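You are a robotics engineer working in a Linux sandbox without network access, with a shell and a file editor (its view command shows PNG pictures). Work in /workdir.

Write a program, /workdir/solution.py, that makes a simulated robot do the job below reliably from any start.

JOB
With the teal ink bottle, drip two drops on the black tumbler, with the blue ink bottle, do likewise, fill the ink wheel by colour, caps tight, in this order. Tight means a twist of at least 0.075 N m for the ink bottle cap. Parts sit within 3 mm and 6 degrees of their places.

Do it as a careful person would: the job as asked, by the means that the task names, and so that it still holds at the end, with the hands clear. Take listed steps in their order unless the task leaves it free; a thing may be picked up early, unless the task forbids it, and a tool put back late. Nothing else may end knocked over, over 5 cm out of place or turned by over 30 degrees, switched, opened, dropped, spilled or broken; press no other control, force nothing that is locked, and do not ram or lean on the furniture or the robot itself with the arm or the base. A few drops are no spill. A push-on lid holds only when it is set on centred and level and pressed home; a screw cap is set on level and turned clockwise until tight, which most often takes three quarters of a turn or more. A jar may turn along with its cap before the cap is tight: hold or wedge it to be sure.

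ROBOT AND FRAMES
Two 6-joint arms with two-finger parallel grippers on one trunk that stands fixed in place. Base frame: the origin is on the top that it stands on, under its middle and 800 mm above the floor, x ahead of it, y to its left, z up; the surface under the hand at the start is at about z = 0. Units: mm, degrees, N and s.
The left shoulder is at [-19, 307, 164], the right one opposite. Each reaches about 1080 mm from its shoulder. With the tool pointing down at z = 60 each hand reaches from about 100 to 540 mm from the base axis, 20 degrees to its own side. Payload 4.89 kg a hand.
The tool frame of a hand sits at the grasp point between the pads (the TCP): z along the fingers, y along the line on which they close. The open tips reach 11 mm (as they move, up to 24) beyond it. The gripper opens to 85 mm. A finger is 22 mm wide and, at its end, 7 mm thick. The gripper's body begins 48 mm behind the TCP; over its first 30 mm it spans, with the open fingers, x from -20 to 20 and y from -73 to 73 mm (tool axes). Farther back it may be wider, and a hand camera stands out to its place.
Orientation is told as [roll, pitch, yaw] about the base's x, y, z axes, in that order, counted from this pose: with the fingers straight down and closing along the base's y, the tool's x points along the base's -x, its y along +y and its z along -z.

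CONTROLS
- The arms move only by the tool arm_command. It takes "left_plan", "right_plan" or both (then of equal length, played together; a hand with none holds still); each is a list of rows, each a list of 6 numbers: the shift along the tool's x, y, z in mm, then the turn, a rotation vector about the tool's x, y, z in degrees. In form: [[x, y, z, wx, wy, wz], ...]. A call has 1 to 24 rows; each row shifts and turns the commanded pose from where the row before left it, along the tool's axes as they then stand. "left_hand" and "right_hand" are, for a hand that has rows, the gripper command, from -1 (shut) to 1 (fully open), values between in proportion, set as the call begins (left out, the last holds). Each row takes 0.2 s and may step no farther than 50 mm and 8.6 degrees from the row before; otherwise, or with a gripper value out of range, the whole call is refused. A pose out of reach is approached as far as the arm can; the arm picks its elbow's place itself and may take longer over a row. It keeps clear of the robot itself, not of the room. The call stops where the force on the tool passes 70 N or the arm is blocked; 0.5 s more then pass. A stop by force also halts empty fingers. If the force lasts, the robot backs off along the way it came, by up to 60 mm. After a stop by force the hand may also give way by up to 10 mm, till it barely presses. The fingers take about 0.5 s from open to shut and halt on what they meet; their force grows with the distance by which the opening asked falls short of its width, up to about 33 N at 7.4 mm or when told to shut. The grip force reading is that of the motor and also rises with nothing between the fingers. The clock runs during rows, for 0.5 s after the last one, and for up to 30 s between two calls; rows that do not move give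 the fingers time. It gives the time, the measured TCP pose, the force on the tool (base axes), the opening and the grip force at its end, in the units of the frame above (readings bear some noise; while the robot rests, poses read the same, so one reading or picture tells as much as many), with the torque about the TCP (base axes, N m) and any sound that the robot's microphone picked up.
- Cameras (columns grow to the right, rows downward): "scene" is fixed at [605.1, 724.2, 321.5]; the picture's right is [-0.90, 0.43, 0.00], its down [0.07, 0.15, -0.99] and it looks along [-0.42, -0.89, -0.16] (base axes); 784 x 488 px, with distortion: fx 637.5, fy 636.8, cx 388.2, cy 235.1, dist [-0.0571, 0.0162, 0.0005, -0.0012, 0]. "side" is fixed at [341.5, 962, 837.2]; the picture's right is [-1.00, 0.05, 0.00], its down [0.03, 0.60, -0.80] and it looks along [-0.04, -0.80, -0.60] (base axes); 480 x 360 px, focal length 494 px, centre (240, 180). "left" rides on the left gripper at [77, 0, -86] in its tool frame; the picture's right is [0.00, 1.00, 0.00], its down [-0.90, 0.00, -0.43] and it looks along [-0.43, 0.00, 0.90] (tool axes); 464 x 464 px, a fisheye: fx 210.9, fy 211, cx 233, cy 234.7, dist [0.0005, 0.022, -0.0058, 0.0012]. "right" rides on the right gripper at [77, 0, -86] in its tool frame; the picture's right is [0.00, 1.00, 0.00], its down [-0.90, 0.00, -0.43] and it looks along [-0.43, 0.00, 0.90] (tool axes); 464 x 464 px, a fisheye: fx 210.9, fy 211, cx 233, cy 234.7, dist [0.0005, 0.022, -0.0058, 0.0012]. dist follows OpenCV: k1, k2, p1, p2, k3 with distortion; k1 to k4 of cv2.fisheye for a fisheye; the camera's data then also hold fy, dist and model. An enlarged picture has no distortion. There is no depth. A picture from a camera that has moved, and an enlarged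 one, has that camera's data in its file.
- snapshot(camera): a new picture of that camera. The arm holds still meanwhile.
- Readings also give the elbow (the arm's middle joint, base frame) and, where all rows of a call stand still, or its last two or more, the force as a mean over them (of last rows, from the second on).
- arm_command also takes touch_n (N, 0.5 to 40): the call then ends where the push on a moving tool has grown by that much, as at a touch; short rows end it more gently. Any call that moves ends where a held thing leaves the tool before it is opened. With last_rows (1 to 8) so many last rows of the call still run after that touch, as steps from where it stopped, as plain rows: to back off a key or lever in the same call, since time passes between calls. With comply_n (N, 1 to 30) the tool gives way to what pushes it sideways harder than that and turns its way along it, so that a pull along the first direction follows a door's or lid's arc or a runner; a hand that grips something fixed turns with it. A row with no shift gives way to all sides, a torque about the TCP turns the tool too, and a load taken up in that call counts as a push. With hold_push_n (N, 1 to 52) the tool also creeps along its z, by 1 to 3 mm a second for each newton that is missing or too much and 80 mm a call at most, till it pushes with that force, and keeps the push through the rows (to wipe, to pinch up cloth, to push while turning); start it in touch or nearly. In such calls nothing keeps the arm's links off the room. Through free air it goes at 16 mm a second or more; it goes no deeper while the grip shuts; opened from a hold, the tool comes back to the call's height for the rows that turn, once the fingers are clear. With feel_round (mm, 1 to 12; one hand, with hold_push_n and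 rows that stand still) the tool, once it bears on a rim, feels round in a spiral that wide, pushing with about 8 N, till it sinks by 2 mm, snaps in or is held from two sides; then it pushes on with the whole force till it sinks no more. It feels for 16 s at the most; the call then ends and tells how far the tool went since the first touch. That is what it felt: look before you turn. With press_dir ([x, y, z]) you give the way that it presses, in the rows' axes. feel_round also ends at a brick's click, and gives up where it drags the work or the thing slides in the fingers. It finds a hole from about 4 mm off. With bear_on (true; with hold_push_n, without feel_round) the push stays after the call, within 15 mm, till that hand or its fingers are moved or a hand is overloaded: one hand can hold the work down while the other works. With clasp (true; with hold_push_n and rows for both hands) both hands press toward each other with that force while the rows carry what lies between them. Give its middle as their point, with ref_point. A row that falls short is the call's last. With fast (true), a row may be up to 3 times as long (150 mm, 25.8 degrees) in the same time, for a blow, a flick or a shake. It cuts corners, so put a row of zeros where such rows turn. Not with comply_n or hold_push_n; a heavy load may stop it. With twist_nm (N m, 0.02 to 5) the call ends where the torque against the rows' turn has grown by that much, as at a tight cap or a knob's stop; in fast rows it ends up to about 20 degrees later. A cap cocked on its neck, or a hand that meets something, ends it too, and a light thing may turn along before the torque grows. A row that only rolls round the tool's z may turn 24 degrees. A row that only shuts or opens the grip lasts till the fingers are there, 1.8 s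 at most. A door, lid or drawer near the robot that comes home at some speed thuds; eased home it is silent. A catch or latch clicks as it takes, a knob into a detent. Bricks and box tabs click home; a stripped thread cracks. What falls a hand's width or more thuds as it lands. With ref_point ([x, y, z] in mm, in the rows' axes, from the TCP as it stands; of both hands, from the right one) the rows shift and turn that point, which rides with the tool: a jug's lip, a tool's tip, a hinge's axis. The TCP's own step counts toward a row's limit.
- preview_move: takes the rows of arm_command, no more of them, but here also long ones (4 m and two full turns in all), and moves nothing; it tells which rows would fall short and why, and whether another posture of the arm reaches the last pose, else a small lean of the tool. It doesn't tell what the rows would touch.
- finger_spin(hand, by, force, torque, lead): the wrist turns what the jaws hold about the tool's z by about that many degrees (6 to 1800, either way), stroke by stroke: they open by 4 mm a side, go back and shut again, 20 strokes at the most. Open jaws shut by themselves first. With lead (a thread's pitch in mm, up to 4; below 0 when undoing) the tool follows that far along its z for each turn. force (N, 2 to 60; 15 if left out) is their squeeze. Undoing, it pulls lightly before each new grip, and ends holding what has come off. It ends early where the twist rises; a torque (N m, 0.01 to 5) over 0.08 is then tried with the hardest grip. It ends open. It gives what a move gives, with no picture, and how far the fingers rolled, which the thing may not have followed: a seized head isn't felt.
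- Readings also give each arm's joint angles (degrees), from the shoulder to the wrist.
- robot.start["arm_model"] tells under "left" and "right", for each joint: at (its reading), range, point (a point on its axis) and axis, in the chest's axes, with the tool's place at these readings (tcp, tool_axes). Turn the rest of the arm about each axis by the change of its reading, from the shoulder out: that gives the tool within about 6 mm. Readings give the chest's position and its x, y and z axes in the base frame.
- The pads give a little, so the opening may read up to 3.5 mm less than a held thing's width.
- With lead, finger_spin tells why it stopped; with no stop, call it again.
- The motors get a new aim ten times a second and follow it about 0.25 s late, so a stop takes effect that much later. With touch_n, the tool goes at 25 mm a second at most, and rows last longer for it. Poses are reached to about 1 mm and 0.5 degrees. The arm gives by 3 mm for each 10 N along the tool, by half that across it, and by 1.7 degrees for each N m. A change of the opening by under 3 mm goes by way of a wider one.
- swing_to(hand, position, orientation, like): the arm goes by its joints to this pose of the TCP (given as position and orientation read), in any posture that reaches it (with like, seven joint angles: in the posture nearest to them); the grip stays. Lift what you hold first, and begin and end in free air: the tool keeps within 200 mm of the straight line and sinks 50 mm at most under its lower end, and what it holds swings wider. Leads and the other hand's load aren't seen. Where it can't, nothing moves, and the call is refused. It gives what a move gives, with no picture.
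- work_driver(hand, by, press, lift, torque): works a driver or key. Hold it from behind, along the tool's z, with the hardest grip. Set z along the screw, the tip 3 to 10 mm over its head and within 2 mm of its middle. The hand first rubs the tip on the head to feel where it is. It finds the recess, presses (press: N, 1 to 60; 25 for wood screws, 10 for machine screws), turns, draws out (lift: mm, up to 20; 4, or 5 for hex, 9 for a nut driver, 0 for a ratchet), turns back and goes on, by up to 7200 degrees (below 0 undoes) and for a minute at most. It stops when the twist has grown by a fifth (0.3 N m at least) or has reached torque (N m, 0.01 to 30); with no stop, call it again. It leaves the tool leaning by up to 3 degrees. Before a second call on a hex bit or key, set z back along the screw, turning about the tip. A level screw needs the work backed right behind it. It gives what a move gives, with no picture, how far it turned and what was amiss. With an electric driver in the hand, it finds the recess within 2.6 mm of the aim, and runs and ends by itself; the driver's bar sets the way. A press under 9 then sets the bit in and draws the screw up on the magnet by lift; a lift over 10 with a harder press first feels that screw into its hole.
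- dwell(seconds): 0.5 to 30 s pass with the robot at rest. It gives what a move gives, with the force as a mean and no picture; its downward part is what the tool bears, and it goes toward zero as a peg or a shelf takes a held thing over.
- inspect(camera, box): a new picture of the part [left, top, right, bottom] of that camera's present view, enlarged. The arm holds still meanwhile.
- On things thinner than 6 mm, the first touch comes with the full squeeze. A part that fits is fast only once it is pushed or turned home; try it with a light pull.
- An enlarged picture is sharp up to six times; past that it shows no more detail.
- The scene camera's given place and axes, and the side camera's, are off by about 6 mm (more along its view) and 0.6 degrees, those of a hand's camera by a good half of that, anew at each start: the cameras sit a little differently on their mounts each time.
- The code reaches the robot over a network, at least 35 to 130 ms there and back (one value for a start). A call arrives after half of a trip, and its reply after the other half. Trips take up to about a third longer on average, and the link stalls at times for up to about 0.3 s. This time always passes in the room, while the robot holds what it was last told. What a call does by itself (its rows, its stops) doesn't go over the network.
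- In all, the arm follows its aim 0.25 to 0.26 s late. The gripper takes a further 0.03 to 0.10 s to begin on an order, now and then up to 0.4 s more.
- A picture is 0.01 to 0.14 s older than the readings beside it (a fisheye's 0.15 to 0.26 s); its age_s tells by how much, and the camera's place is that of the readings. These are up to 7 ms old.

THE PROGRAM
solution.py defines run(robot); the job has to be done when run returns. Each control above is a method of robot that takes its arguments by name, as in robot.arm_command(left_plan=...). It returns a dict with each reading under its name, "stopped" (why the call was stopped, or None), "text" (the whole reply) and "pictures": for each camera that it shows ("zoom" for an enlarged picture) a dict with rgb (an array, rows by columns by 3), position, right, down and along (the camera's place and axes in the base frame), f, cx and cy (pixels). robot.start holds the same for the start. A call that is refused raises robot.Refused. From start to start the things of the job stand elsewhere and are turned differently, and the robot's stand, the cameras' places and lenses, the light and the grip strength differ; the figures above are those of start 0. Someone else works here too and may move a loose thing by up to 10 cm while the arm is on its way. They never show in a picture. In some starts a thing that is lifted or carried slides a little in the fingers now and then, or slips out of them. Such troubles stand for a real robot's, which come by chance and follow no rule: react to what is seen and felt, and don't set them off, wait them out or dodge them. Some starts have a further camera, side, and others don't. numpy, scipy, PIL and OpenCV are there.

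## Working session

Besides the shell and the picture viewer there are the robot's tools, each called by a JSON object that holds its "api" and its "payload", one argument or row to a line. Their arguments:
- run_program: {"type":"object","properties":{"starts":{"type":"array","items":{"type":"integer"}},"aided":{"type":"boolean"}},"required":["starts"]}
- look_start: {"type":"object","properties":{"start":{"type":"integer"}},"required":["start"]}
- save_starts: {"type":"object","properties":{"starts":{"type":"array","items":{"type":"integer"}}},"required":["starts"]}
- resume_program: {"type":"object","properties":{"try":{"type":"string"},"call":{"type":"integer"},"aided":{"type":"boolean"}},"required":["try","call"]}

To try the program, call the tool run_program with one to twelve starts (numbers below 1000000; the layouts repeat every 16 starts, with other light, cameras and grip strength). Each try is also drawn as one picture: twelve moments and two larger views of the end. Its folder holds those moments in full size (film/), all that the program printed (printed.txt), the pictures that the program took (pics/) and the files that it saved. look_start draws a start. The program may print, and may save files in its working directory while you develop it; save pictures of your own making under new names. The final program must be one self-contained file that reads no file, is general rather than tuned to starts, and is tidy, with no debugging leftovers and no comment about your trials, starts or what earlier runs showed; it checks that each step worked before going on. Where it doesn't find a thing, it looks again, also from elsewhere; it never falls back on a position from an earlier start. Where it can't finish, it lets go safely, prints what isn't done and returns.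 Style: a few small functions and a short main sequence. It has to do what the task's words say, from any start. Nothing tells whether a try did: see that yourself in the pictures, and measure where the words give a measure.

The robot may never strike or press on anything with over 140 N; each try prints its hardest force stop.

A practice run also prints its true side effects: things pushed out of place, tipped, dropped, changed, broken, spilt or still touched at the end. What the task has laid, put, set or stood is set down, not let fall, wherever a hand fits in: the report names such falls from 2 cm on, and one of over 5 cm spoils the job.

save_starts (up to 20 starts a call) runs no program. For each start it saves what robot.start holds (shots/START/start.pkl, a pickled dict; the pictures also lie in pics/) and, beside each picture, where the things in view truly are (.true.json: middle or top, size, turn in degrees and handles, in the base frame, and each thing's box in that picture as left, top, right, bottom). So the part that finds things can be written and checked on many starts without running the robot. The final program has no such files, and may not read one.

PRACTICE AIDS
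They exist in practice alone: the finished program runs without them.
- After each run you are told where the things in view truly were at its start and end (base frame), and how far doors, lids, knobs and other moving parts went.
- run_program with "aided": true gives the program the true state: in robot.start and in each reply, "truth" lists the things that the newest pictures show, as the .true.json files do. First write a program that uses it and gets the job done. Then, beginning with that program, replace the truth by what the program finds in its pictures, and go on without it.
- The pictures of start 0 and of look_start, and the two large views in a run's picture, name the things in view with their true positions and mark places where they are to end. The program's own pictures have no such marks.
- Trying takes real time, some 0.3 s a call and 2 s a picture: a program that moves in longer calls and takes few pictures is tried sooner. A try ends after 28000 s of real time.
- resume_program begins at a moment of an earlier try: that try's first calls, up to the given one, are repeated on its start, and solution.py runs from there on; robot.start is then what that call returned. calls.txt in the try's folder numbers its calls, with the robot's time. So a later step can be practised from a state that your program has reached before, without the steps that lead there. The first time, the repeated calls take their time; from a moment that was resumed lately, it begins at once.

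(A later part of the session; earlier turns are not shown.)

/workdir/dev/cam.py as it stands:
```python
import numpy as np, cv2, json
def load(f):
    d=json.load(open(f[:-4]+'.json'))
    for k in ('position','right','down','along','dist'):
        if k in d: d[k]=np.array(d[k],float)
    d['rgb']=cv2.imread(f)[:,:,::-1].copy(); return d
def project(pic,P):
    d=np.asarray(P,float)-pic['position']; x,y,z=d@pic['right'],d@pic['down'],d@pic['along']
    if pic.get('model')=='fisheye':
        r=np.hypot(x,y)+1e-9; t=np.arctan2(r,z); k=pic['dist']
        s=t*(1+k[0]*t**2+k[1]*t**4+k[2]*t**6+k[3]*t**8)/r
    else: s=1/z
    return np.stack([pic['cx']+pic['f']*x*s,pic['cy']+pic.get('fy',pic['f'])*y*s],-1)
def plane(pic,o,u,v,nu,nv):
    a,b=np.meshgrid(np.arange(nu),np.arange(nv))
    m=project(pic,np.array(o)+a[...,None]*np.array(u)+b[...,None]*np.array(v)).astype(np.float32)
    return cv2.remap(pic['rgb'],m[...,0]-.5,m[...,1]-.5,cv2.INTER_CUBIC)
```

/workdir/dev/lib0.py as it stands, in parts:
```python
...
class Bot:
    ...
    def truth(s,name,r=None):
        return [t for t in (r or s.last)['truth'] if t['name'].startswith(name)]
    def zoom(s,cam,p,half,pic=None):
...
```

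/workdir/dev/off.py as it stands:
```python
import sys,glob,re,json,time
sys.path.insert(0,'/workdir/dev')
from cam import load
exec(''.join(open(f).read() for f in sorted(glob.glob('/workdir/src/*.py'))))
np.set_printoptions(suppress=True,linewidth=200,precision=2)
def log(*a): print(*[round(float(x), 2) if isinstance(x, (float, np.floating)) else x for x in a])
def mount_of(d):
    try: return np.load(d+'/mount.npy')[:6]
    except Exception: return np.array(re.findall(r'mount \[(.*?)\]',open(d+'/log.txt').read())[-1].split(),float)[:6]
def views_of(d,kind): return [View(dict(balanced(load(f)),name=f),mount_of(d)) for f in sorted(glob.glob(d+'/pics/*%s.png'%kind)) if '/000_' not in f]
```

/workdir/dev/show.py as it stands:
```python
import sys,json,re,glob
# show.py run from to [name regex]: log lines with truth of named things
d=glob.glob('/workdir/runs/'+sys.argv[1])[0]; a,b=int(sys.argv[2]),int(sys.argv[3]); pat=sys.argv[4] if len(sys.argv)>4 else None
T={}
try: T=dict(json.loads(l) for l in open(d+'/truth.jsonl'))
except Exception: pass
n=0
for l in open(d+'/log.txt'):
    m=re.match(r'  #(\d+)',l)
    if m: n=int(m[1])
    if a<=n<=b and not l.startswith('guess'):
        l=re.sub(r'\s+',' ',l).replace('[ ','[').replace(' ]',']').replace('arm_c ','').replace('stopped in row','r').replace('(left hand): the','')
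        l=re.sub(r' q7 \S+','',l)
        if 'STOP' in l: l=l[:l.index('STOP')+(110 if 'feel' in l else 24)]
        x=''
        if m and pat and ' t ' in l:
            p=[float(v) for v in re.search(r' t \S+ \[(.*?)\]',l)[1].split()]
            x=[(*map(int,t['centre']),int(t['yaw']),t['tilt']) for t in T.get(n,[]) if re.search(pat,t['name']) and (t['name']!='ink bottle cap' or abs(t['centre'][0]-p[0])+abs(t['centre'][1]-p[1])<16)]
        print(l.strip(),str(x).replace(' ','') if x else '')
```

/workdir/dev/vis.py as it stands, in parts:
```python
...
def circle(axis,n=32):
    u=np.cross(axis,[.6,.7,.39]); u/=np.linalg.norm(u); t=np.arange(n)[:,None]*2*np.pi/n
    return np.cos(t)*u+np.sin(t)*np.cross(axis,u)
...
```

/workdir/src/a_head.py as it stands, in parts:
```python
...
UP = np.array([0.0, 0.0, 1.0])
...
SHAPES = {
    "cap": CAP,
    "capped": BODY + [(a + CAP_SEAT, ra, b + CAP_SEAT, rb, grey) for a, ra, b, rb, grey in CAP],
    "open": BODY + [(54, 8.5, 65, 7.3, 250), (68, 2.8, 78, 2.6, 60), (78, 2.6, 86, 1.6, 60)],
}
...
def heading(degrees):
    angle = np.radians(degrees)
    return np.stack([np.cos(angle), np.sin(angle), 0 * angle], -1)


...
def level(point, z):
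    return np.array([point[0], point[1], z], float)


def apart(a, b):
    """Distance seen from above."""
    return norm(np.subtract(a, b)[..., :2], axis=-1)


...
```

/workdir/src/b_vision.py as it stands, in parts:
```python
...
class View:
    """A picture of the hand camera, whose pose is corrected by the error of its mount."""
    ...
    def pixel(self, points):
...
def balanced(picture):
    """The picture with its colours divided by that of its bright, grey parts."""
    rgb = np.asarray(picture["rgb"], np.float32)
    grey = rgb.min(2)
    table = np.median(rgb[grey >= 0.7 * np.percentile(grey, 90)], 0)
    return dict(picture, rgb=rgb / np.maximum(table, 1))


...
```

```bash
cd /workdir && cat >> dev/off.py <<'E'
def looks(d):
    "for each inspect call: (call, file, following log line, truth, last pose line)"
    files=sorted(glob.glob(d+'/pics/*zoom.png'),key=lambda f:int(f.split('/')[-1].split('_')[0]))
    L=open(d+'/log.txt').read().split('\n')
    try: T=dict(json.loads(l) for l in open(d+'/truth.jsonl'))
    except Exception: T={}
    out=[];pose=''
    for i,l in enumerate(L):
        m=re.match(r'  #(\d+) inspect',l)
        if m: out.append((int(m[1]),files[len(out)] if len(out)<len(files) else None,L[i+1],T.get(int(m[1]),[]),pose))
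        elif ' t ' in l and l.startswith('  #'): pose=l
    return out
def vecs(l): return [np.array(v.split(),float) for v in re.findall(r'\[([-\d. e]*?)\]',l)]
def view_of(d,f): return View(balanced(load(f)),mount_of(d))
E
cat > /tmp/o2.py <<'E'
exec(open('/workdir/dev/off.py').read())
F=[]
for d in sorted(glob.glob('runs/023*')):
    Ls=looks(d); print(d,len(Ls),len(glob.glob(d+'/pics/*zoom.png')))
    for n,f,l,T,pl in Ls:
        if l.startswith('locate'):
            w=l.split(); a,b,ax=vecs(l); p,o=vecs(pl)[:2]
            if ax[2]<.5: continue
            c=min((t['centre'] for t in T if 'ink bottle' in t['name']),key=lambda c:apart(c,b))
            e=level(b-c,0); print(n,f[-12:-9],w[1],w[2],w[3],'yaw',round(o[2]),'tilt',round(o[1]),'err away %.1f side %.1f'%(e@heading(o[2]),e@heading(o[2]+90)))
E
python3 /tmp/o2.py
```

```text
runs/023_start32 72 72
48 058 open teal 0.55 yaw 70 tilt 0 err away 0.0 side -0.1
60 074 open teal 0.58 yaw -19 tilt 70 err away 1.8 side 0.3
119 143 open blue 0.49 yaw -20 tilt 0 err away -1.4 side 0.7
131 157 open blue 0.45 yaw -20 tilt 70 err away 3.9 side 1.4
222 257 open blue 0.42 yaw 10 tilt 0 err away -0.4 side 0.6
234 270 open blue 0.48 yaw -20 tilt 70 err away 2.8 side 0.0
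275 314 open teal 0.51 yaw -20 tilt 0 err away -0.8 side 0.3
287 327 open blue 0.57 yaw -20 tilt 0 err away 0.5 side 0.4
300 341 capped white 0.51 yaw 10 tilt 0 err away 1.3 side 0.2
314 356 capped red 0.52 yaw 10 tilt 0 err away 0.9 side 0.2
328 371 capped orange 0.52 yaw 40 tilt 0 err away 1.8 side 0.0
343 387 capped green 0.51 yaw 40 tilt 0 err away 1.8 side 0.3
357 401 capped purple 0.6 yaw 50 tilt 0 err away 1.3 side -0.4
372 418 capped yellow 0.32 yaw 50 tilt 0 err away 1.7 side 0.3
389 436 capped yellow 0.57 yaw 180 tilt 0 err away 0.6 side -1.0
403 451 capped pink 0.5 yaw 160 tilt 0 err away 0.8 side -0.9
417 465 cap None 0.67 yaw -60 tilt 0 err away 0.2 side 0.6
433 482 cap None 0.66 yaw -140 tilt 0 err away -0.0 side -0.2
runs/023_start33 55 55
47 056 open teal 0.56 yaw 70 tilt 0 err away -1.7 side -1.3
60 073 open teal 0.6 yaw -20 tilt 70 err away 2.8 side -0.1
96 117 open blue 0.58 yaw -20 tilt 0 err away -0.2 side 0.2
108 131 open blue 0.43 yaw -20 tilt 70 err away 3.8 side 0.1
140 168 open blue 0.64 yaw -180 tilt 0 err away -0.7 side 0.1
154 183 open blue 0.53 yaw -20 tilt 70 err away 3.6 side -0.9
211 245 open teal 0.49 yaw -20 tilt 0 err away -0.8 side 0.3
226 261 open blue 0.5 yaw -20 tilt 0 err away 0.6 side -0.7
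240 276 capped white 0.52 yaw 10 tilt 0 err away 0.6 side -1.2
253 291 capped red 0.65 yaw 11 tilt 1 err away 0.6 side -0.5
268 307 capped orange 0.57 yaw 40 tilt 0 err away -0.2 side -1.4
282 322 capped yellow 0.36 yaw 40 tilt 1 err away 0.1 side -0.9
299 340 capped yellow 0.54 yaw 180 tilt 0 err away -0.6 side 0.9
314 356 capped purple 0.53 yaw -180 tilt 0 err away -0.5 side 0.6
327 370 capped pink 0.48 yaw 180 tilt 0 err away -0.2 side -0.0
339 382 capped green 0.47 yaw -60 tilt 0 err away 0.2 side 0.2
353 398 cap None 0.69 yaw -60 tilt 0 err away 1.5 side 0.7
runs/023_start35 40 40
47 056 open teal 0.55 yaw 70 tilt 0 err away -1.2 side -0.6
60 072 open teal 0.56 yaw -20 tilt 70 err away 1.6 side 0.5
108 129 open blue 0.52 yaw -20 tilt 0 err away 0.5 side 0.1
121 144 open blue 0.47 yaw -20 tilt 70 err away 3.1 side 0.6
209 241 open blue 0.51 yaw -180 tilt 0 err away -2.2 side 0.0
222 255 open blue 0.52 yaw -20 tilt 70 err away 2.5 side 0.5
runs/023_start44 68 68
46 056 open teal 0.51 yaw 70 tilt 0 err away -0.9 side -0.4
57 070 open teal 0.61 yaw -19 tilt 70 err away 1.3 side 0.7
106 128 open blue 0.51 yaw -20 tilt 0 err away 0.4 side 0.4
117 141 open blue 0.43 yaw -20 tilt 70 err away 3.1 side -0.0
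163 192 open teal 0.45 yaw -20 tilt 0 err away -0.8 side 0.7
175 206 open blue 0.59 yaw -19 tilt 0 err away 0.0 side 0.1
186 218 capped red 0.61 yaw 10 tilt 0 err away 1.0 side -0.0
198 231 capped white 0.48 yaw 10 tilt 0 err away 1.5 side -0.2
212 247 capped orange 0.58 yaw 40 tilt 0 err away 1.2 side -0.9
225 261 capped green 0.46 yaw 40 tilt 0 err away 1.3 side -1.0
239 276 capped purple 0.59 yaw 70 tilt 0 err away 1.4 side -0.4
252 290 capped yellow 0.38 yaw 50 tilt 0 err away 1.1 side -0.1
269 308 capped yellow 0.53 yaw 180 tilt 0 err away 0.3 side -0.1
307 349 capped pink 0.61 yaw -20 tilt 0 err away 1.0 side 0.0
357 402 capped pink 0.56 yaw -20 tilt 0 err away 0.9 side 0.7
369 414 cap None 0.63 yaw -40 tilt 0 err away -0.0 side 0.5
384 430 cap None 0.7 yaw -140 tilt 0 err away -0.6 side 0.1
```

```bash
cd /workdir && cat > /tmp/o3.py <<'E'
exec(open('/workdir/dev/off.py').read())
ims=[]
for d,ns in (('runs/023_start32',(119,131,328,372)),('runs/023_start33',(47,353)),('runs/023_start35',(209,)),('runs/023_start44',(239,))):
    for n,f,l,T,pl in looks(d):
        if n in ns:
            w=l.split(); a,b,ax=vecs(l); v=view_of(d,f)
            c=level(min((t['centre'] for t in T if 'ink bottle' in t['name']),key=lambda c:apart(c,b)),0)
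            im=np.clip(v.picture['rgb'][...,::-1]*200,0,255).astype('uint8').copy()
            side=np.cross(c-v.eye,UP); side/=norm(side)
            for h0,r0,h1,r1,g in SHAPES[w[1]]:
                for h,r in ((h0,r0),(h1,r1)):
                    for q in v.pixel(c+h*UP+r*heading(np.arange(0,360,20))): cv2.circle(im,tuple(np.int32(q)),0,(0,0,255),-1)
            ims.append(cv2.resize(im[40:440,112:352],None,fx=1.55,fy=1.55,interpolation=cv2.INTER_LINEAR))
cv2.imwrite('view/a.png',np.vstack([np.hstack(ims[:4]),np.hstack(ims[4:])]))
E
python3 /tmp/o3.py
```

```text
(no output)
```

View /workdir/view/a.png

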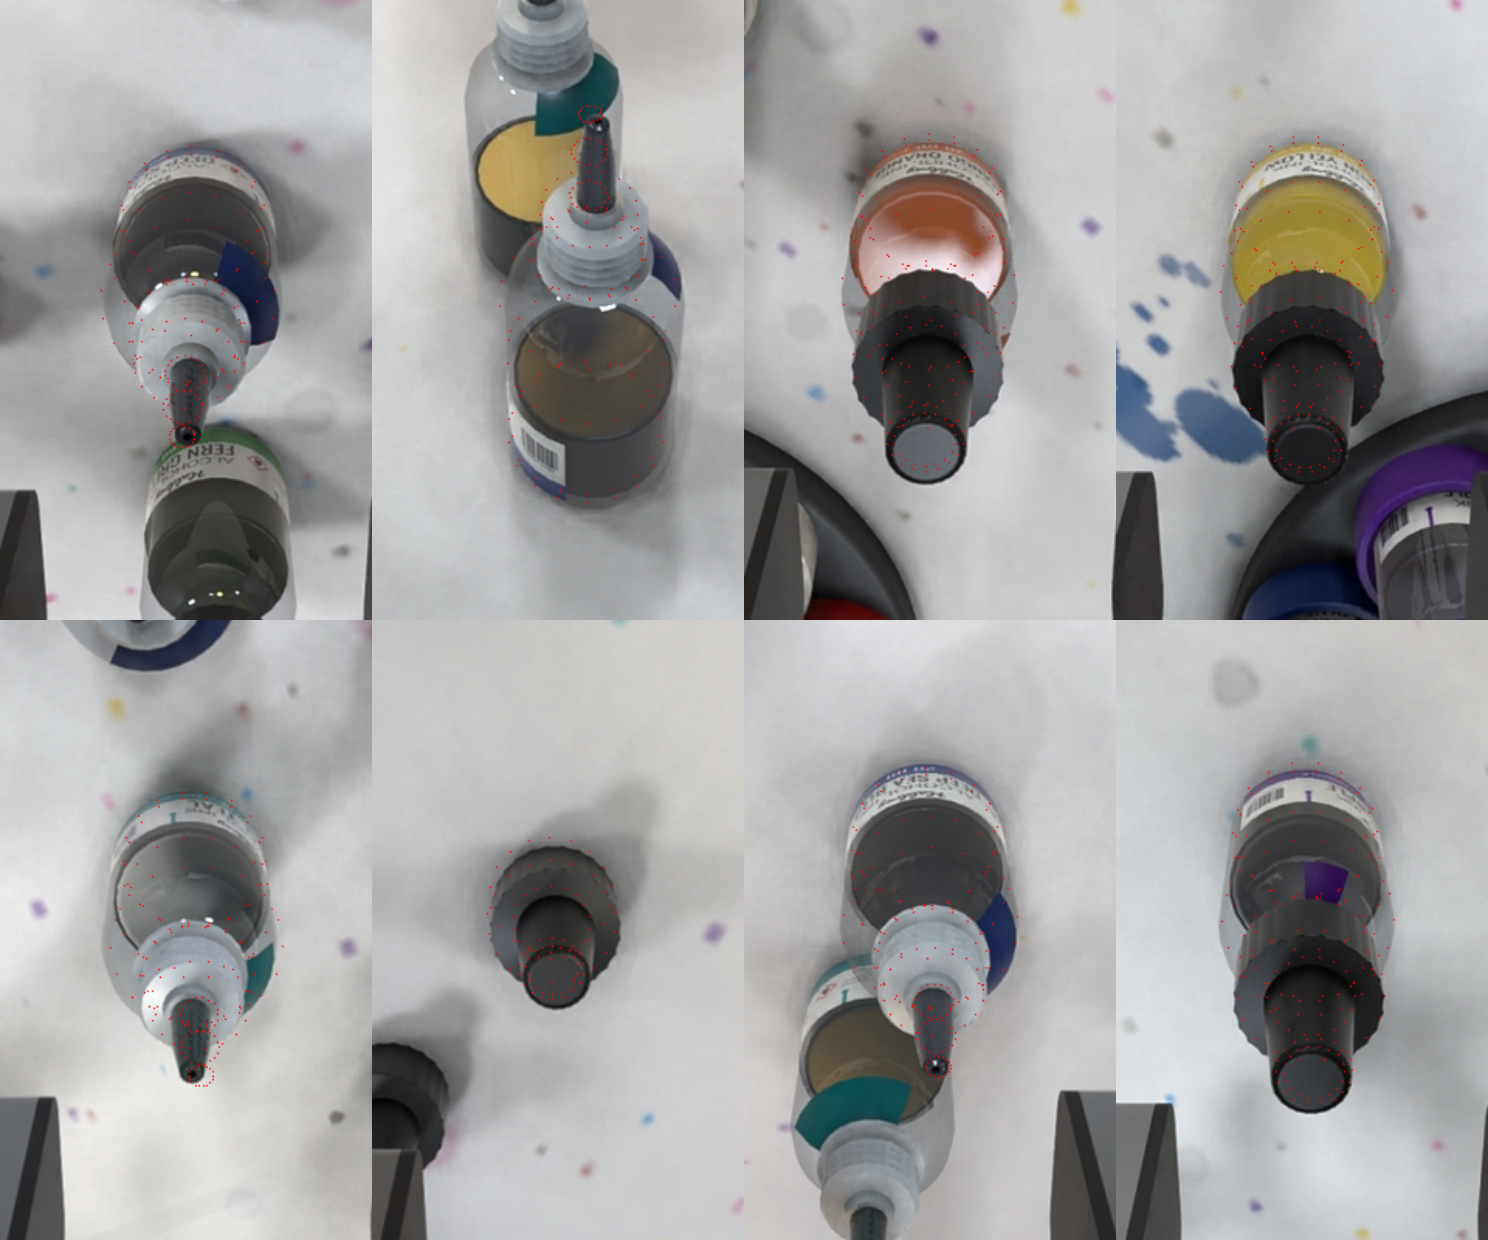

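```bash
cd /workdir && python3 dev/show.py 023_start44 281 318 'pink ink' | cut -c1-170; echo; python3 dev/show.py 023_start33 111 125 'blue ink' | cut -c1-170; python3 dev/show.py 023_start33 271 279 'orange ink'| cut -c1-170; python3 dev/show.py 023_start44 166 173 'teal ink'| cut -c1-170
```

```text
#281 plan=16 hand=44.0 t 533.7 [241.2 -410.6 129.6] [-0.2 0.2 -180.] F [0. 0.9 -0.3] M 0.01 w 43.9 g 0.0 [(238,-409,13,-93,91)]
#282 inspect 
locate capped pink 0.48 [194.88 -410.35 14.2] [195.56 -406.09 14.2] [1. -0.07 -0.] 
#283 plan=2 t 535.1 [223.9 -407.5 119.5] [-0.3 0.2 176.] F [-0.3 0.2 0.1] M -0.02 w 43.9 g 0.0 [(238,-409,13,-93,91)]
#284 plan=4 t 536.5 [223.5 -408.9 56.9] [-0.2 0.2 176.] F [1.4 0.6 -0.2] M 0.02 w 43.9 g 0.0 [(238,-409,13,-93,91)]
#285 plan=2 t 537.5 [223.6 -408.3 56.9] [-0.2 0.2 176.] F [0.2 -0.6 0.5] M -0.01 w 43.9 g 0.0 [(238,-409,13,-93,91)]
#286 plan=8 touch_n=5 t 539.7 [223.5 -408.6 26.3] [-0.2 0.2 176.] F [0.5 -0.7 0.3] M 0.01 w 43.9 g 0.1 [(238,-409,13,-93,91)]
#287 plan=1 hand=0.0 t 541.3 [223.5 -408.6 26.3] [-0.2 0.2 176.] F [0.7 0.3 -0.1] M -0.01 w 27.6 g 26.8 [(238,-409,14,-92,91)]
#288 plan=8 t 543.5 [224.1 -407.2 189.9] [-0.2 0.2 176.] F [-0.6 0.1 -0.1] M 0.01 w 27.6 g 27.2 [(238,-408,177,-92,91)]
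#289 plan=24 t 549.4 [238.2 -26.9 152.4] [-0.2 0. -19.8] F [0.2 0.8 0.5] M -0.02 w 27.6 g 27.2 [(225,-22,140,72,91)]
#290 plan=4 t 550.8 [238. -28.4 45.5] [-0.2 0. -19.9] F [-0.7 0.7 -0.3] M -0.03 w 27.6 g 26.6 [(225,-24,33,72,91)]
#291 plan=2 t 551.8 [238.8 -26.5 48.1] [-0.1 0.1 -19.8] F [0.4 -0.5 -0.6] M 0.0 w 27.6 g 27.0 [(225,-22,35,72,91)]
#292 plan=7 touch_n=3 t 553.7 [239. -27.2 26.3] [-0.1 0. -19.9] F [-0.5 -0.6 1.2] M 0.01 w 27.6 g 26.5 STOP r 7  force on the t [(226,-22,14,72,91)]
#293 plan=1 hand=43.6 t 554.7 [238.9 -27.2 26.4] [-0.1 0.1 -19.9] F [0.5 -0.4 -0.5] M 0.02 w 43.2 g 0.1 [(226,-22,14,72,91)]
#294 plan=6 t 556.6 [239.1 -26.5 134.5] [-0.1 0.1 -19.9] F [-0.7 0.2 -0.6] M 0.02 w 43.2 g 0.1 [(226,-22,14,72,91)]
#295 plan=8 hand=44.0 t 558.8 [222.7 -22.2 134.9] [-0.1 0.1 -19.9] F [0. 0.5 0.1] M 0.03 w 43.2 g 0.0 [(226,-22,14,72,91)]
#296 inspect 
locate capped pink 0.58 [265.35 -36.69 14.2] [266.24 -36.82 14.2] [-0.94 0.34 0.] 
#297 plan=6 t 560.9 [234.2 -23.9 134.9] [0.2 -30.1 -19.9] F [0.4 0.1 1.5] M -0.01 w 43.2 g 0.2 [(226,-22,14,72,91)]
#298 plan=5 t 562.5 [233.3 -25.5 55.9] [0.3 -30. -20.] F [-0.4 -0.2 0.8] M 0.01 w 43.2 g 0.1 [(226,-22,14,72,91)]
#299 plan=7 touch_n=5 t 564.5 [233.3 -26. 27.2] [0.3 -30. -20.] F [0.6 -0.1 -0.3] M 0.01 w 43.2 g 0.0 [(226,-22,14,72,91)]
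#300 plan=1 hand=0.0 t 565.6 [233.3 -26. 27.3] [0.3 -30. -20.] F [-0.5 -0.6 0.6] M 0.0 w 27.7 g 26.7 [(225,-23,14,71,91)]
#301 plan=8 t 567.8 [232.5 -25.6 188.5] [0.3 -30. -20.] F [-0.7 0.4 0.2] M -0.03 w 27.7 g 26.5 [(226,-23,173,75,96)]
#302 plan=18 t 572.0 [244.8 -29.1 58.8] [0.2 59.8 -20.] F [-0.6 0.3 -0.2] M 0.01 w 27.7 g 26.6 [(230,-24,62,25,6)]
#303 plan=8 touch_n=3 t 573.8 [245.7 -29.2 40.] [0.2 59.9 -20.] F [-0.5 0.6 1.1] M 0.04 w 27.7 g 26.8 STOP r 6  force on the t [(231,-24,44,25,6)]
#304 plan=1 hand=43.7 t 574.8 [245.7 -29.2 39.9] [0.2 59.9 -20.] F [-0.4 -0.1 0.7] M 0.02 w 43.8 g 0.0 [(235,-26,43,26,0)]
#305 plan=5 t 576.4 [245.2 -28.8 135.5] [0.1 59.8 -20.] F [0.5 -0.6 0.4] M -0.07 w 43.8 g 0.1 [(235,-26,43,26,0)]
#306 plan=16 hand=35.0 t 580.2 [232.9 -25.1 134.8] [-0.5 0.1 -20.] F [-0.1 -0.4 -0.3] M 0.02 w 35.0 g 0.1 [(235,-26,43,26,0)]
#307 inspect 
locate capped pink 0.61 [232.46 -24.72 0.] [235.93 -26.29 0.] [0. 0. 1.] 
#308 plan=2 t 581.4 [236. -25.8 118.4] [-0.5 0.1 -20.] F [0.3 -0.6 -0.1] M 0.0 w 35.0 g 0.0 [(235,-26,43,26,0)]
#309 plan=9 touch_n=5 t 583.8 [236.2 -26. 78.8] [-0.5 0.1 -20.] F [0.5 0.2 -0.6] M 0.0 w 35.0 g 0.0 [(235,-26,43,26,0)]
#310 plan=1 hand=0.0 t 584.9 [236. -26. 78.8] [0. 0.2 -20.] F [0.6 -0.4 0.] M 0.02 w 21.7 g 26.4 [(235,-26,43,25,1)]
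#311 plan=6 t 586.7 [235. -25.7 190.1] [-0.2 0. -20.] F [-0.2 -0.2 -0.6] M 0.0 w 0.2 g 21.9 [(219,-78,14,-14,91)]
TROUBLE a thing has slipped in the fingers 
#312 plan=1 hand=7.2 t 587.7 [235. -25.7 190.] [-0.2 0. -20.] F [0.4 0.4 -0.1] M -0.01 w 8.0 g 0.1 [(219,-78,14,-14,91)]
#313 plan=5 hand=85.0 t 589.3 [301. 119.5 260.1] [-0.3 0. -0.2] F [-0.2 0.3 0.] M 0.01 w 85.4 g 0.1 [(219,-78,14,-14,91)]
#314 snapshot 
#315 plan=7 hand=85.0 t 591.5 [260.9 -110.5 229.2] [0.4 -0.1 -0.2] F [0. -0.6 0.2] M 0.0 w 85.4 g 0.1 [(219,-78,14,-14,91)]
#316 snapshot 
#317 plan=6 hand=85.0 t 593.5 [260.9 -329.9 229.8] [0. 0.1 30.3] F [0.2 0.2 0.8] M 0.0 w 85.4 g 0.0 [(219,-78,14,-14,91)]
#318 snapshot 

#111 plan=18 touch_n=5 t 174.5 [232.1 -29.2 30.9] [-0.3 69.9 -20.1] F [-0.3 -0.5 0.1] M -0.01 w 46.3 g 0.1 [(220,-27,43,-77,1)]
#112 plan=1 hand=26.0 t 175.5 [231.1 -29.5 31.] [-0.3 69.9 -20.1] F [-0.5 -0.7 1.3] M -0.01 w 28.0 g 12.6 [(220,-26,43,-77,1)]
#113 plan=1 hand=34.0 t 176.5 [231.1 -29.6 31.] [-0.4 69.9 -20.1] F [0. -0.5 -0.8] M 0.01 w 34.5 g 0.1 [(220,-27,43,-77,1)]
#114 plan=1 hand=27.1 t 177.5 [231.1 -29.6 30.9] [-0.4 69.9 -20.1] F [0.2 0.3 -0.1] M 0.0 w 28.0 g 1.9 [(220,-26,43,-77,1)]
#115 plan=1 hand=34.0 t 178.5 [231.1 -29.6 30.9] [-0.4 69.9 -20.1] F [-1.2 -0.8 0.] M 0.0 w 34.1 g 0.0 [(220,-27,43,-77,1)]
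#116 plan=1 hand=26.7 t 179.5 [231.1 -29.7 30.8] [-0.4 69.9 -20.2] F [-1.4 0.1 0.2] M 0.01 w 28.1 g 26.3 [(220,-26,43,-77,1)]
#117 plan=1 hand=34.0 t 180.6 [231.1 -29.7 30.8] [-0.4 69.9 -20.1] F [-0.8 -0.7 0.2] M 0.01 w 34.6 g 0.2 [(220,-27,43,-77,1)]
#118 plan=1 hand=29.8 t 181.6 [231.1 -29.7 30.7] [-0.4 69.9 -20.1] F [0.3 -0.4 0.1] M 0.02 w 29.5 g 0.0 [(220,-27,43,-77,1)]
#119 plan=1 hand=34.0 t 182.6 [231.1 -29.7 30.7] [-0.4 69.9 -20.1] F [0.1 -0.1 -0.5] M -0.01 w 33.4 g 0.0 [(220,-27,43,-77,1)]
#120 plan=1 hand=29.1 t 183.6 [231.1 -29.7 30.6] [-0.3 69.9 -20.1] F [0. 0.1 0.7] M -0.02 w 29.7 g 0.1 [(220,-27,43,-77,1)]
#121 plan=1 hand=34.0 t 184.6 [231.3 -29.5 31.5] [-0.4 69.9 -20.1] F [0.3 0.1 -0.1] M 0.0 w 33.4 g 0.1 [(220,-27,43,-77,1)]
#122 plan=1 hand=28.5 t 185.6 [231.3 -29.5 31.4] [-0.3 69.9 -20.1] F [-0.4 -0.4 0.1] M 0.03 w 28.6 g 0.0 [(220,-26,43,-77,1)]
#123 plan=1 hand=34.0 t 186.6 [231.3 -29.5 31.4] [-0.3 69.9 -20.1] F [-0.4 1.2 -0.2] M -0.01 w 33.7 g 0.1 [(220,-27,43,-77,1)]
TROUBLE the fingers find no gentle hold 
#124 plan=1 hand=40.7 t 187.6 [231.3 -29.5 31.4] [-0.3 69.9 -20.1] F [-0.2 0.5 0.5] M 0.01 w 40.5 g 0.1 [(220,-27,43,-77,1)]
#125 plan=8 t 189.8 [232. -29.1 189.7] [-0.3 69.8 -20.1] F [0.3 0.6 -0.2] M -0.02 w 40.8 g 0.1 [(220,-27,43,-77,1)]
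#271 plan=9 touch_n=5 t 443.4 [292.3 -209.1 79.1] [0.5 -0.2 39.9] F [0.6 0.5 -0.1] M -0.02 w 35.3 g 0.1 [(290,-211,43,-80,0)]
#272 plan=1 hand=0.0 t 444.4 [292.3 -209.2 79.4] [0.5 -0.2 39.9] F [-0.2 0. 0.4] M -0.01 w 22.1 g 33.4 [(290,-211,43,-80,1)]
#273 plan=6 t 446.2 [289.3 -209.6 189.9] [0.6 -0.2 39.9] F [-0.6 0.3 -0.6] M -0.01 w 21.8 g 33.5 [(287,-212,148,-75,1)]
#274 plan=6 t 448.0 [478.6 -151.6 197.8] [-0.2 -0.2 40.2] F [0.4 -0.4 -0.2] M -0.01 w 21.8 g 33.5 [(476,-155,157,-75,1)]
#275 inspect 
wheel 0.56 [416.95 -200.16 20.12] [1.01 1.14 1.13 0.54 0. 1.16 1.06 0.44 0.55] 
#276 plan=6 t 450.2 [408.6 -140.9 126.] [-0.1 -0.1 39.7] F [-0.3 0.4 -0.7] M -0.01 w 21.8 g 34.0 [(406,-144,85,-76,1)]
#277 plan=2 t 451.2 [409.1 -141.9 123.7] [-0.1 -0.1 39.8] F [-0.6 -0.6 -0.9] M 0.01 w 21.8 g 33.6 [(406,-145,82,-76,1)]
#278 plan=9 touch_n=3 t 452.9 [409.8 -141.2 107.5] [-0.1 -0.1 39.8] F [0.7 -0.9 0.] M 0.0 w 21.8 g 33.9 STOP r 5  force on the t [(407,-144,66,-76,1)]
seat orange 16.13 
#279 plan=2 hold_push_n=8 feel_round=4 t 470.9 [411.2 -143.1 93.9] [0.2 -0.3 41.6] F [-1.8 4.9 6.5] M -0.01 w 21.4 g 33.7 {'the left tool went since the first touch': [1.
#166 plan=1 hand=0.0 t 245.4 [179.4 -13.8 80.6] [-0.1 0.2 -20.2] F [-1.1 -0.7 -0.6] M 0.02 w 14.8 g 26.8 [(181,-14,43,-160,0)]
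#167 plan=6 t 247.2 [179.1 -13. 189.1] [-0.1 0.3 -20.2] F [0.1 -0.1 -0.6] M -0.01 w 14.2 g 26.2 [(180,-14,146,-154,0)]
#168 plan=10 t 249.8 [489.2 -225.2 200.3] [0. -0.2 -19.7] F [0. -0.3 0.8] M 0.0 w 14.2 g 26.5 [(491,-226,158,-154,1)]
#169 inspect 
wheel 0.7 [415.86 -199.9 20.02] [1.08 1.17 1.16 1.16 0. 1.16 1.06 1.08 1.11] 
#170 plan=5 t 251.8 [468.2 -219.5 125.1] [0.1 0.1 -20.2] F [0.2 0.9 -0.2] M 0.01 w 14.2 g 27.1 [(470,-220,83,-154,0)]
#171 plan=9 touch_n=3 t 253.9 [468.6 -219.3 97.6] [0.1 0.1 -20.2] F [-0.2 -0.4 1.2] M 0.01 w 14.2 g 26.9 STOP r 7  force on the t [(470,-220,55,-154,0)]
seat teal 5.0 
#172 plan=2 hold_push_n=8 feel_round=4 t 271.1 [469.7 -218.3 93.8] [-0.3 0.2 -20.7] F [-2.6 -1.3 7.1] M -0.02 w 14.2 g 26.9 {'the left tool went since the first touch': [
#173 plan=1 hand=21.2 t 272.6 [469.6 -218.2 93.8] [-0.2 0.2 -20.7] F [-0.2 0. -0.6] M 0.02 w 21.6 g 0.1 [(470,-219,55,-153,0)]
```

```bash
cd /workdir && cat > /tmp/o4.py <<'E'
exec(open('/workdir/dev/off.py').read())
ims=[]
for d in sorted(glob.glob('runs/023*')):
    for n,f,l,T,pl in looks(d):
        o=vecs(pl)[1]
        if o[1]<-50:
            im=cv2.resize(np.clip(cv2.imread(f)*2.5,0,255).astype('uint8')[130:400,100:370],(150,150),interpolation=cv2.INTER_AREA)
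            cv2.putText(im,d[-2:]+' %d '%n+(l[5:] if l.startswith('blot') else 'ref'),(2,10),0,.38,(0,255,255)); ims.append(im)
while len(ims)%10: ims.append(0*ims[0])
cv2.imwrite('view/a.png',np.vstack([np.hstack(ims[k:k+10]) for k in range(0,len(ims),10)]))
E
python3 /tmp/o4.py
```

```text
(no output)
```

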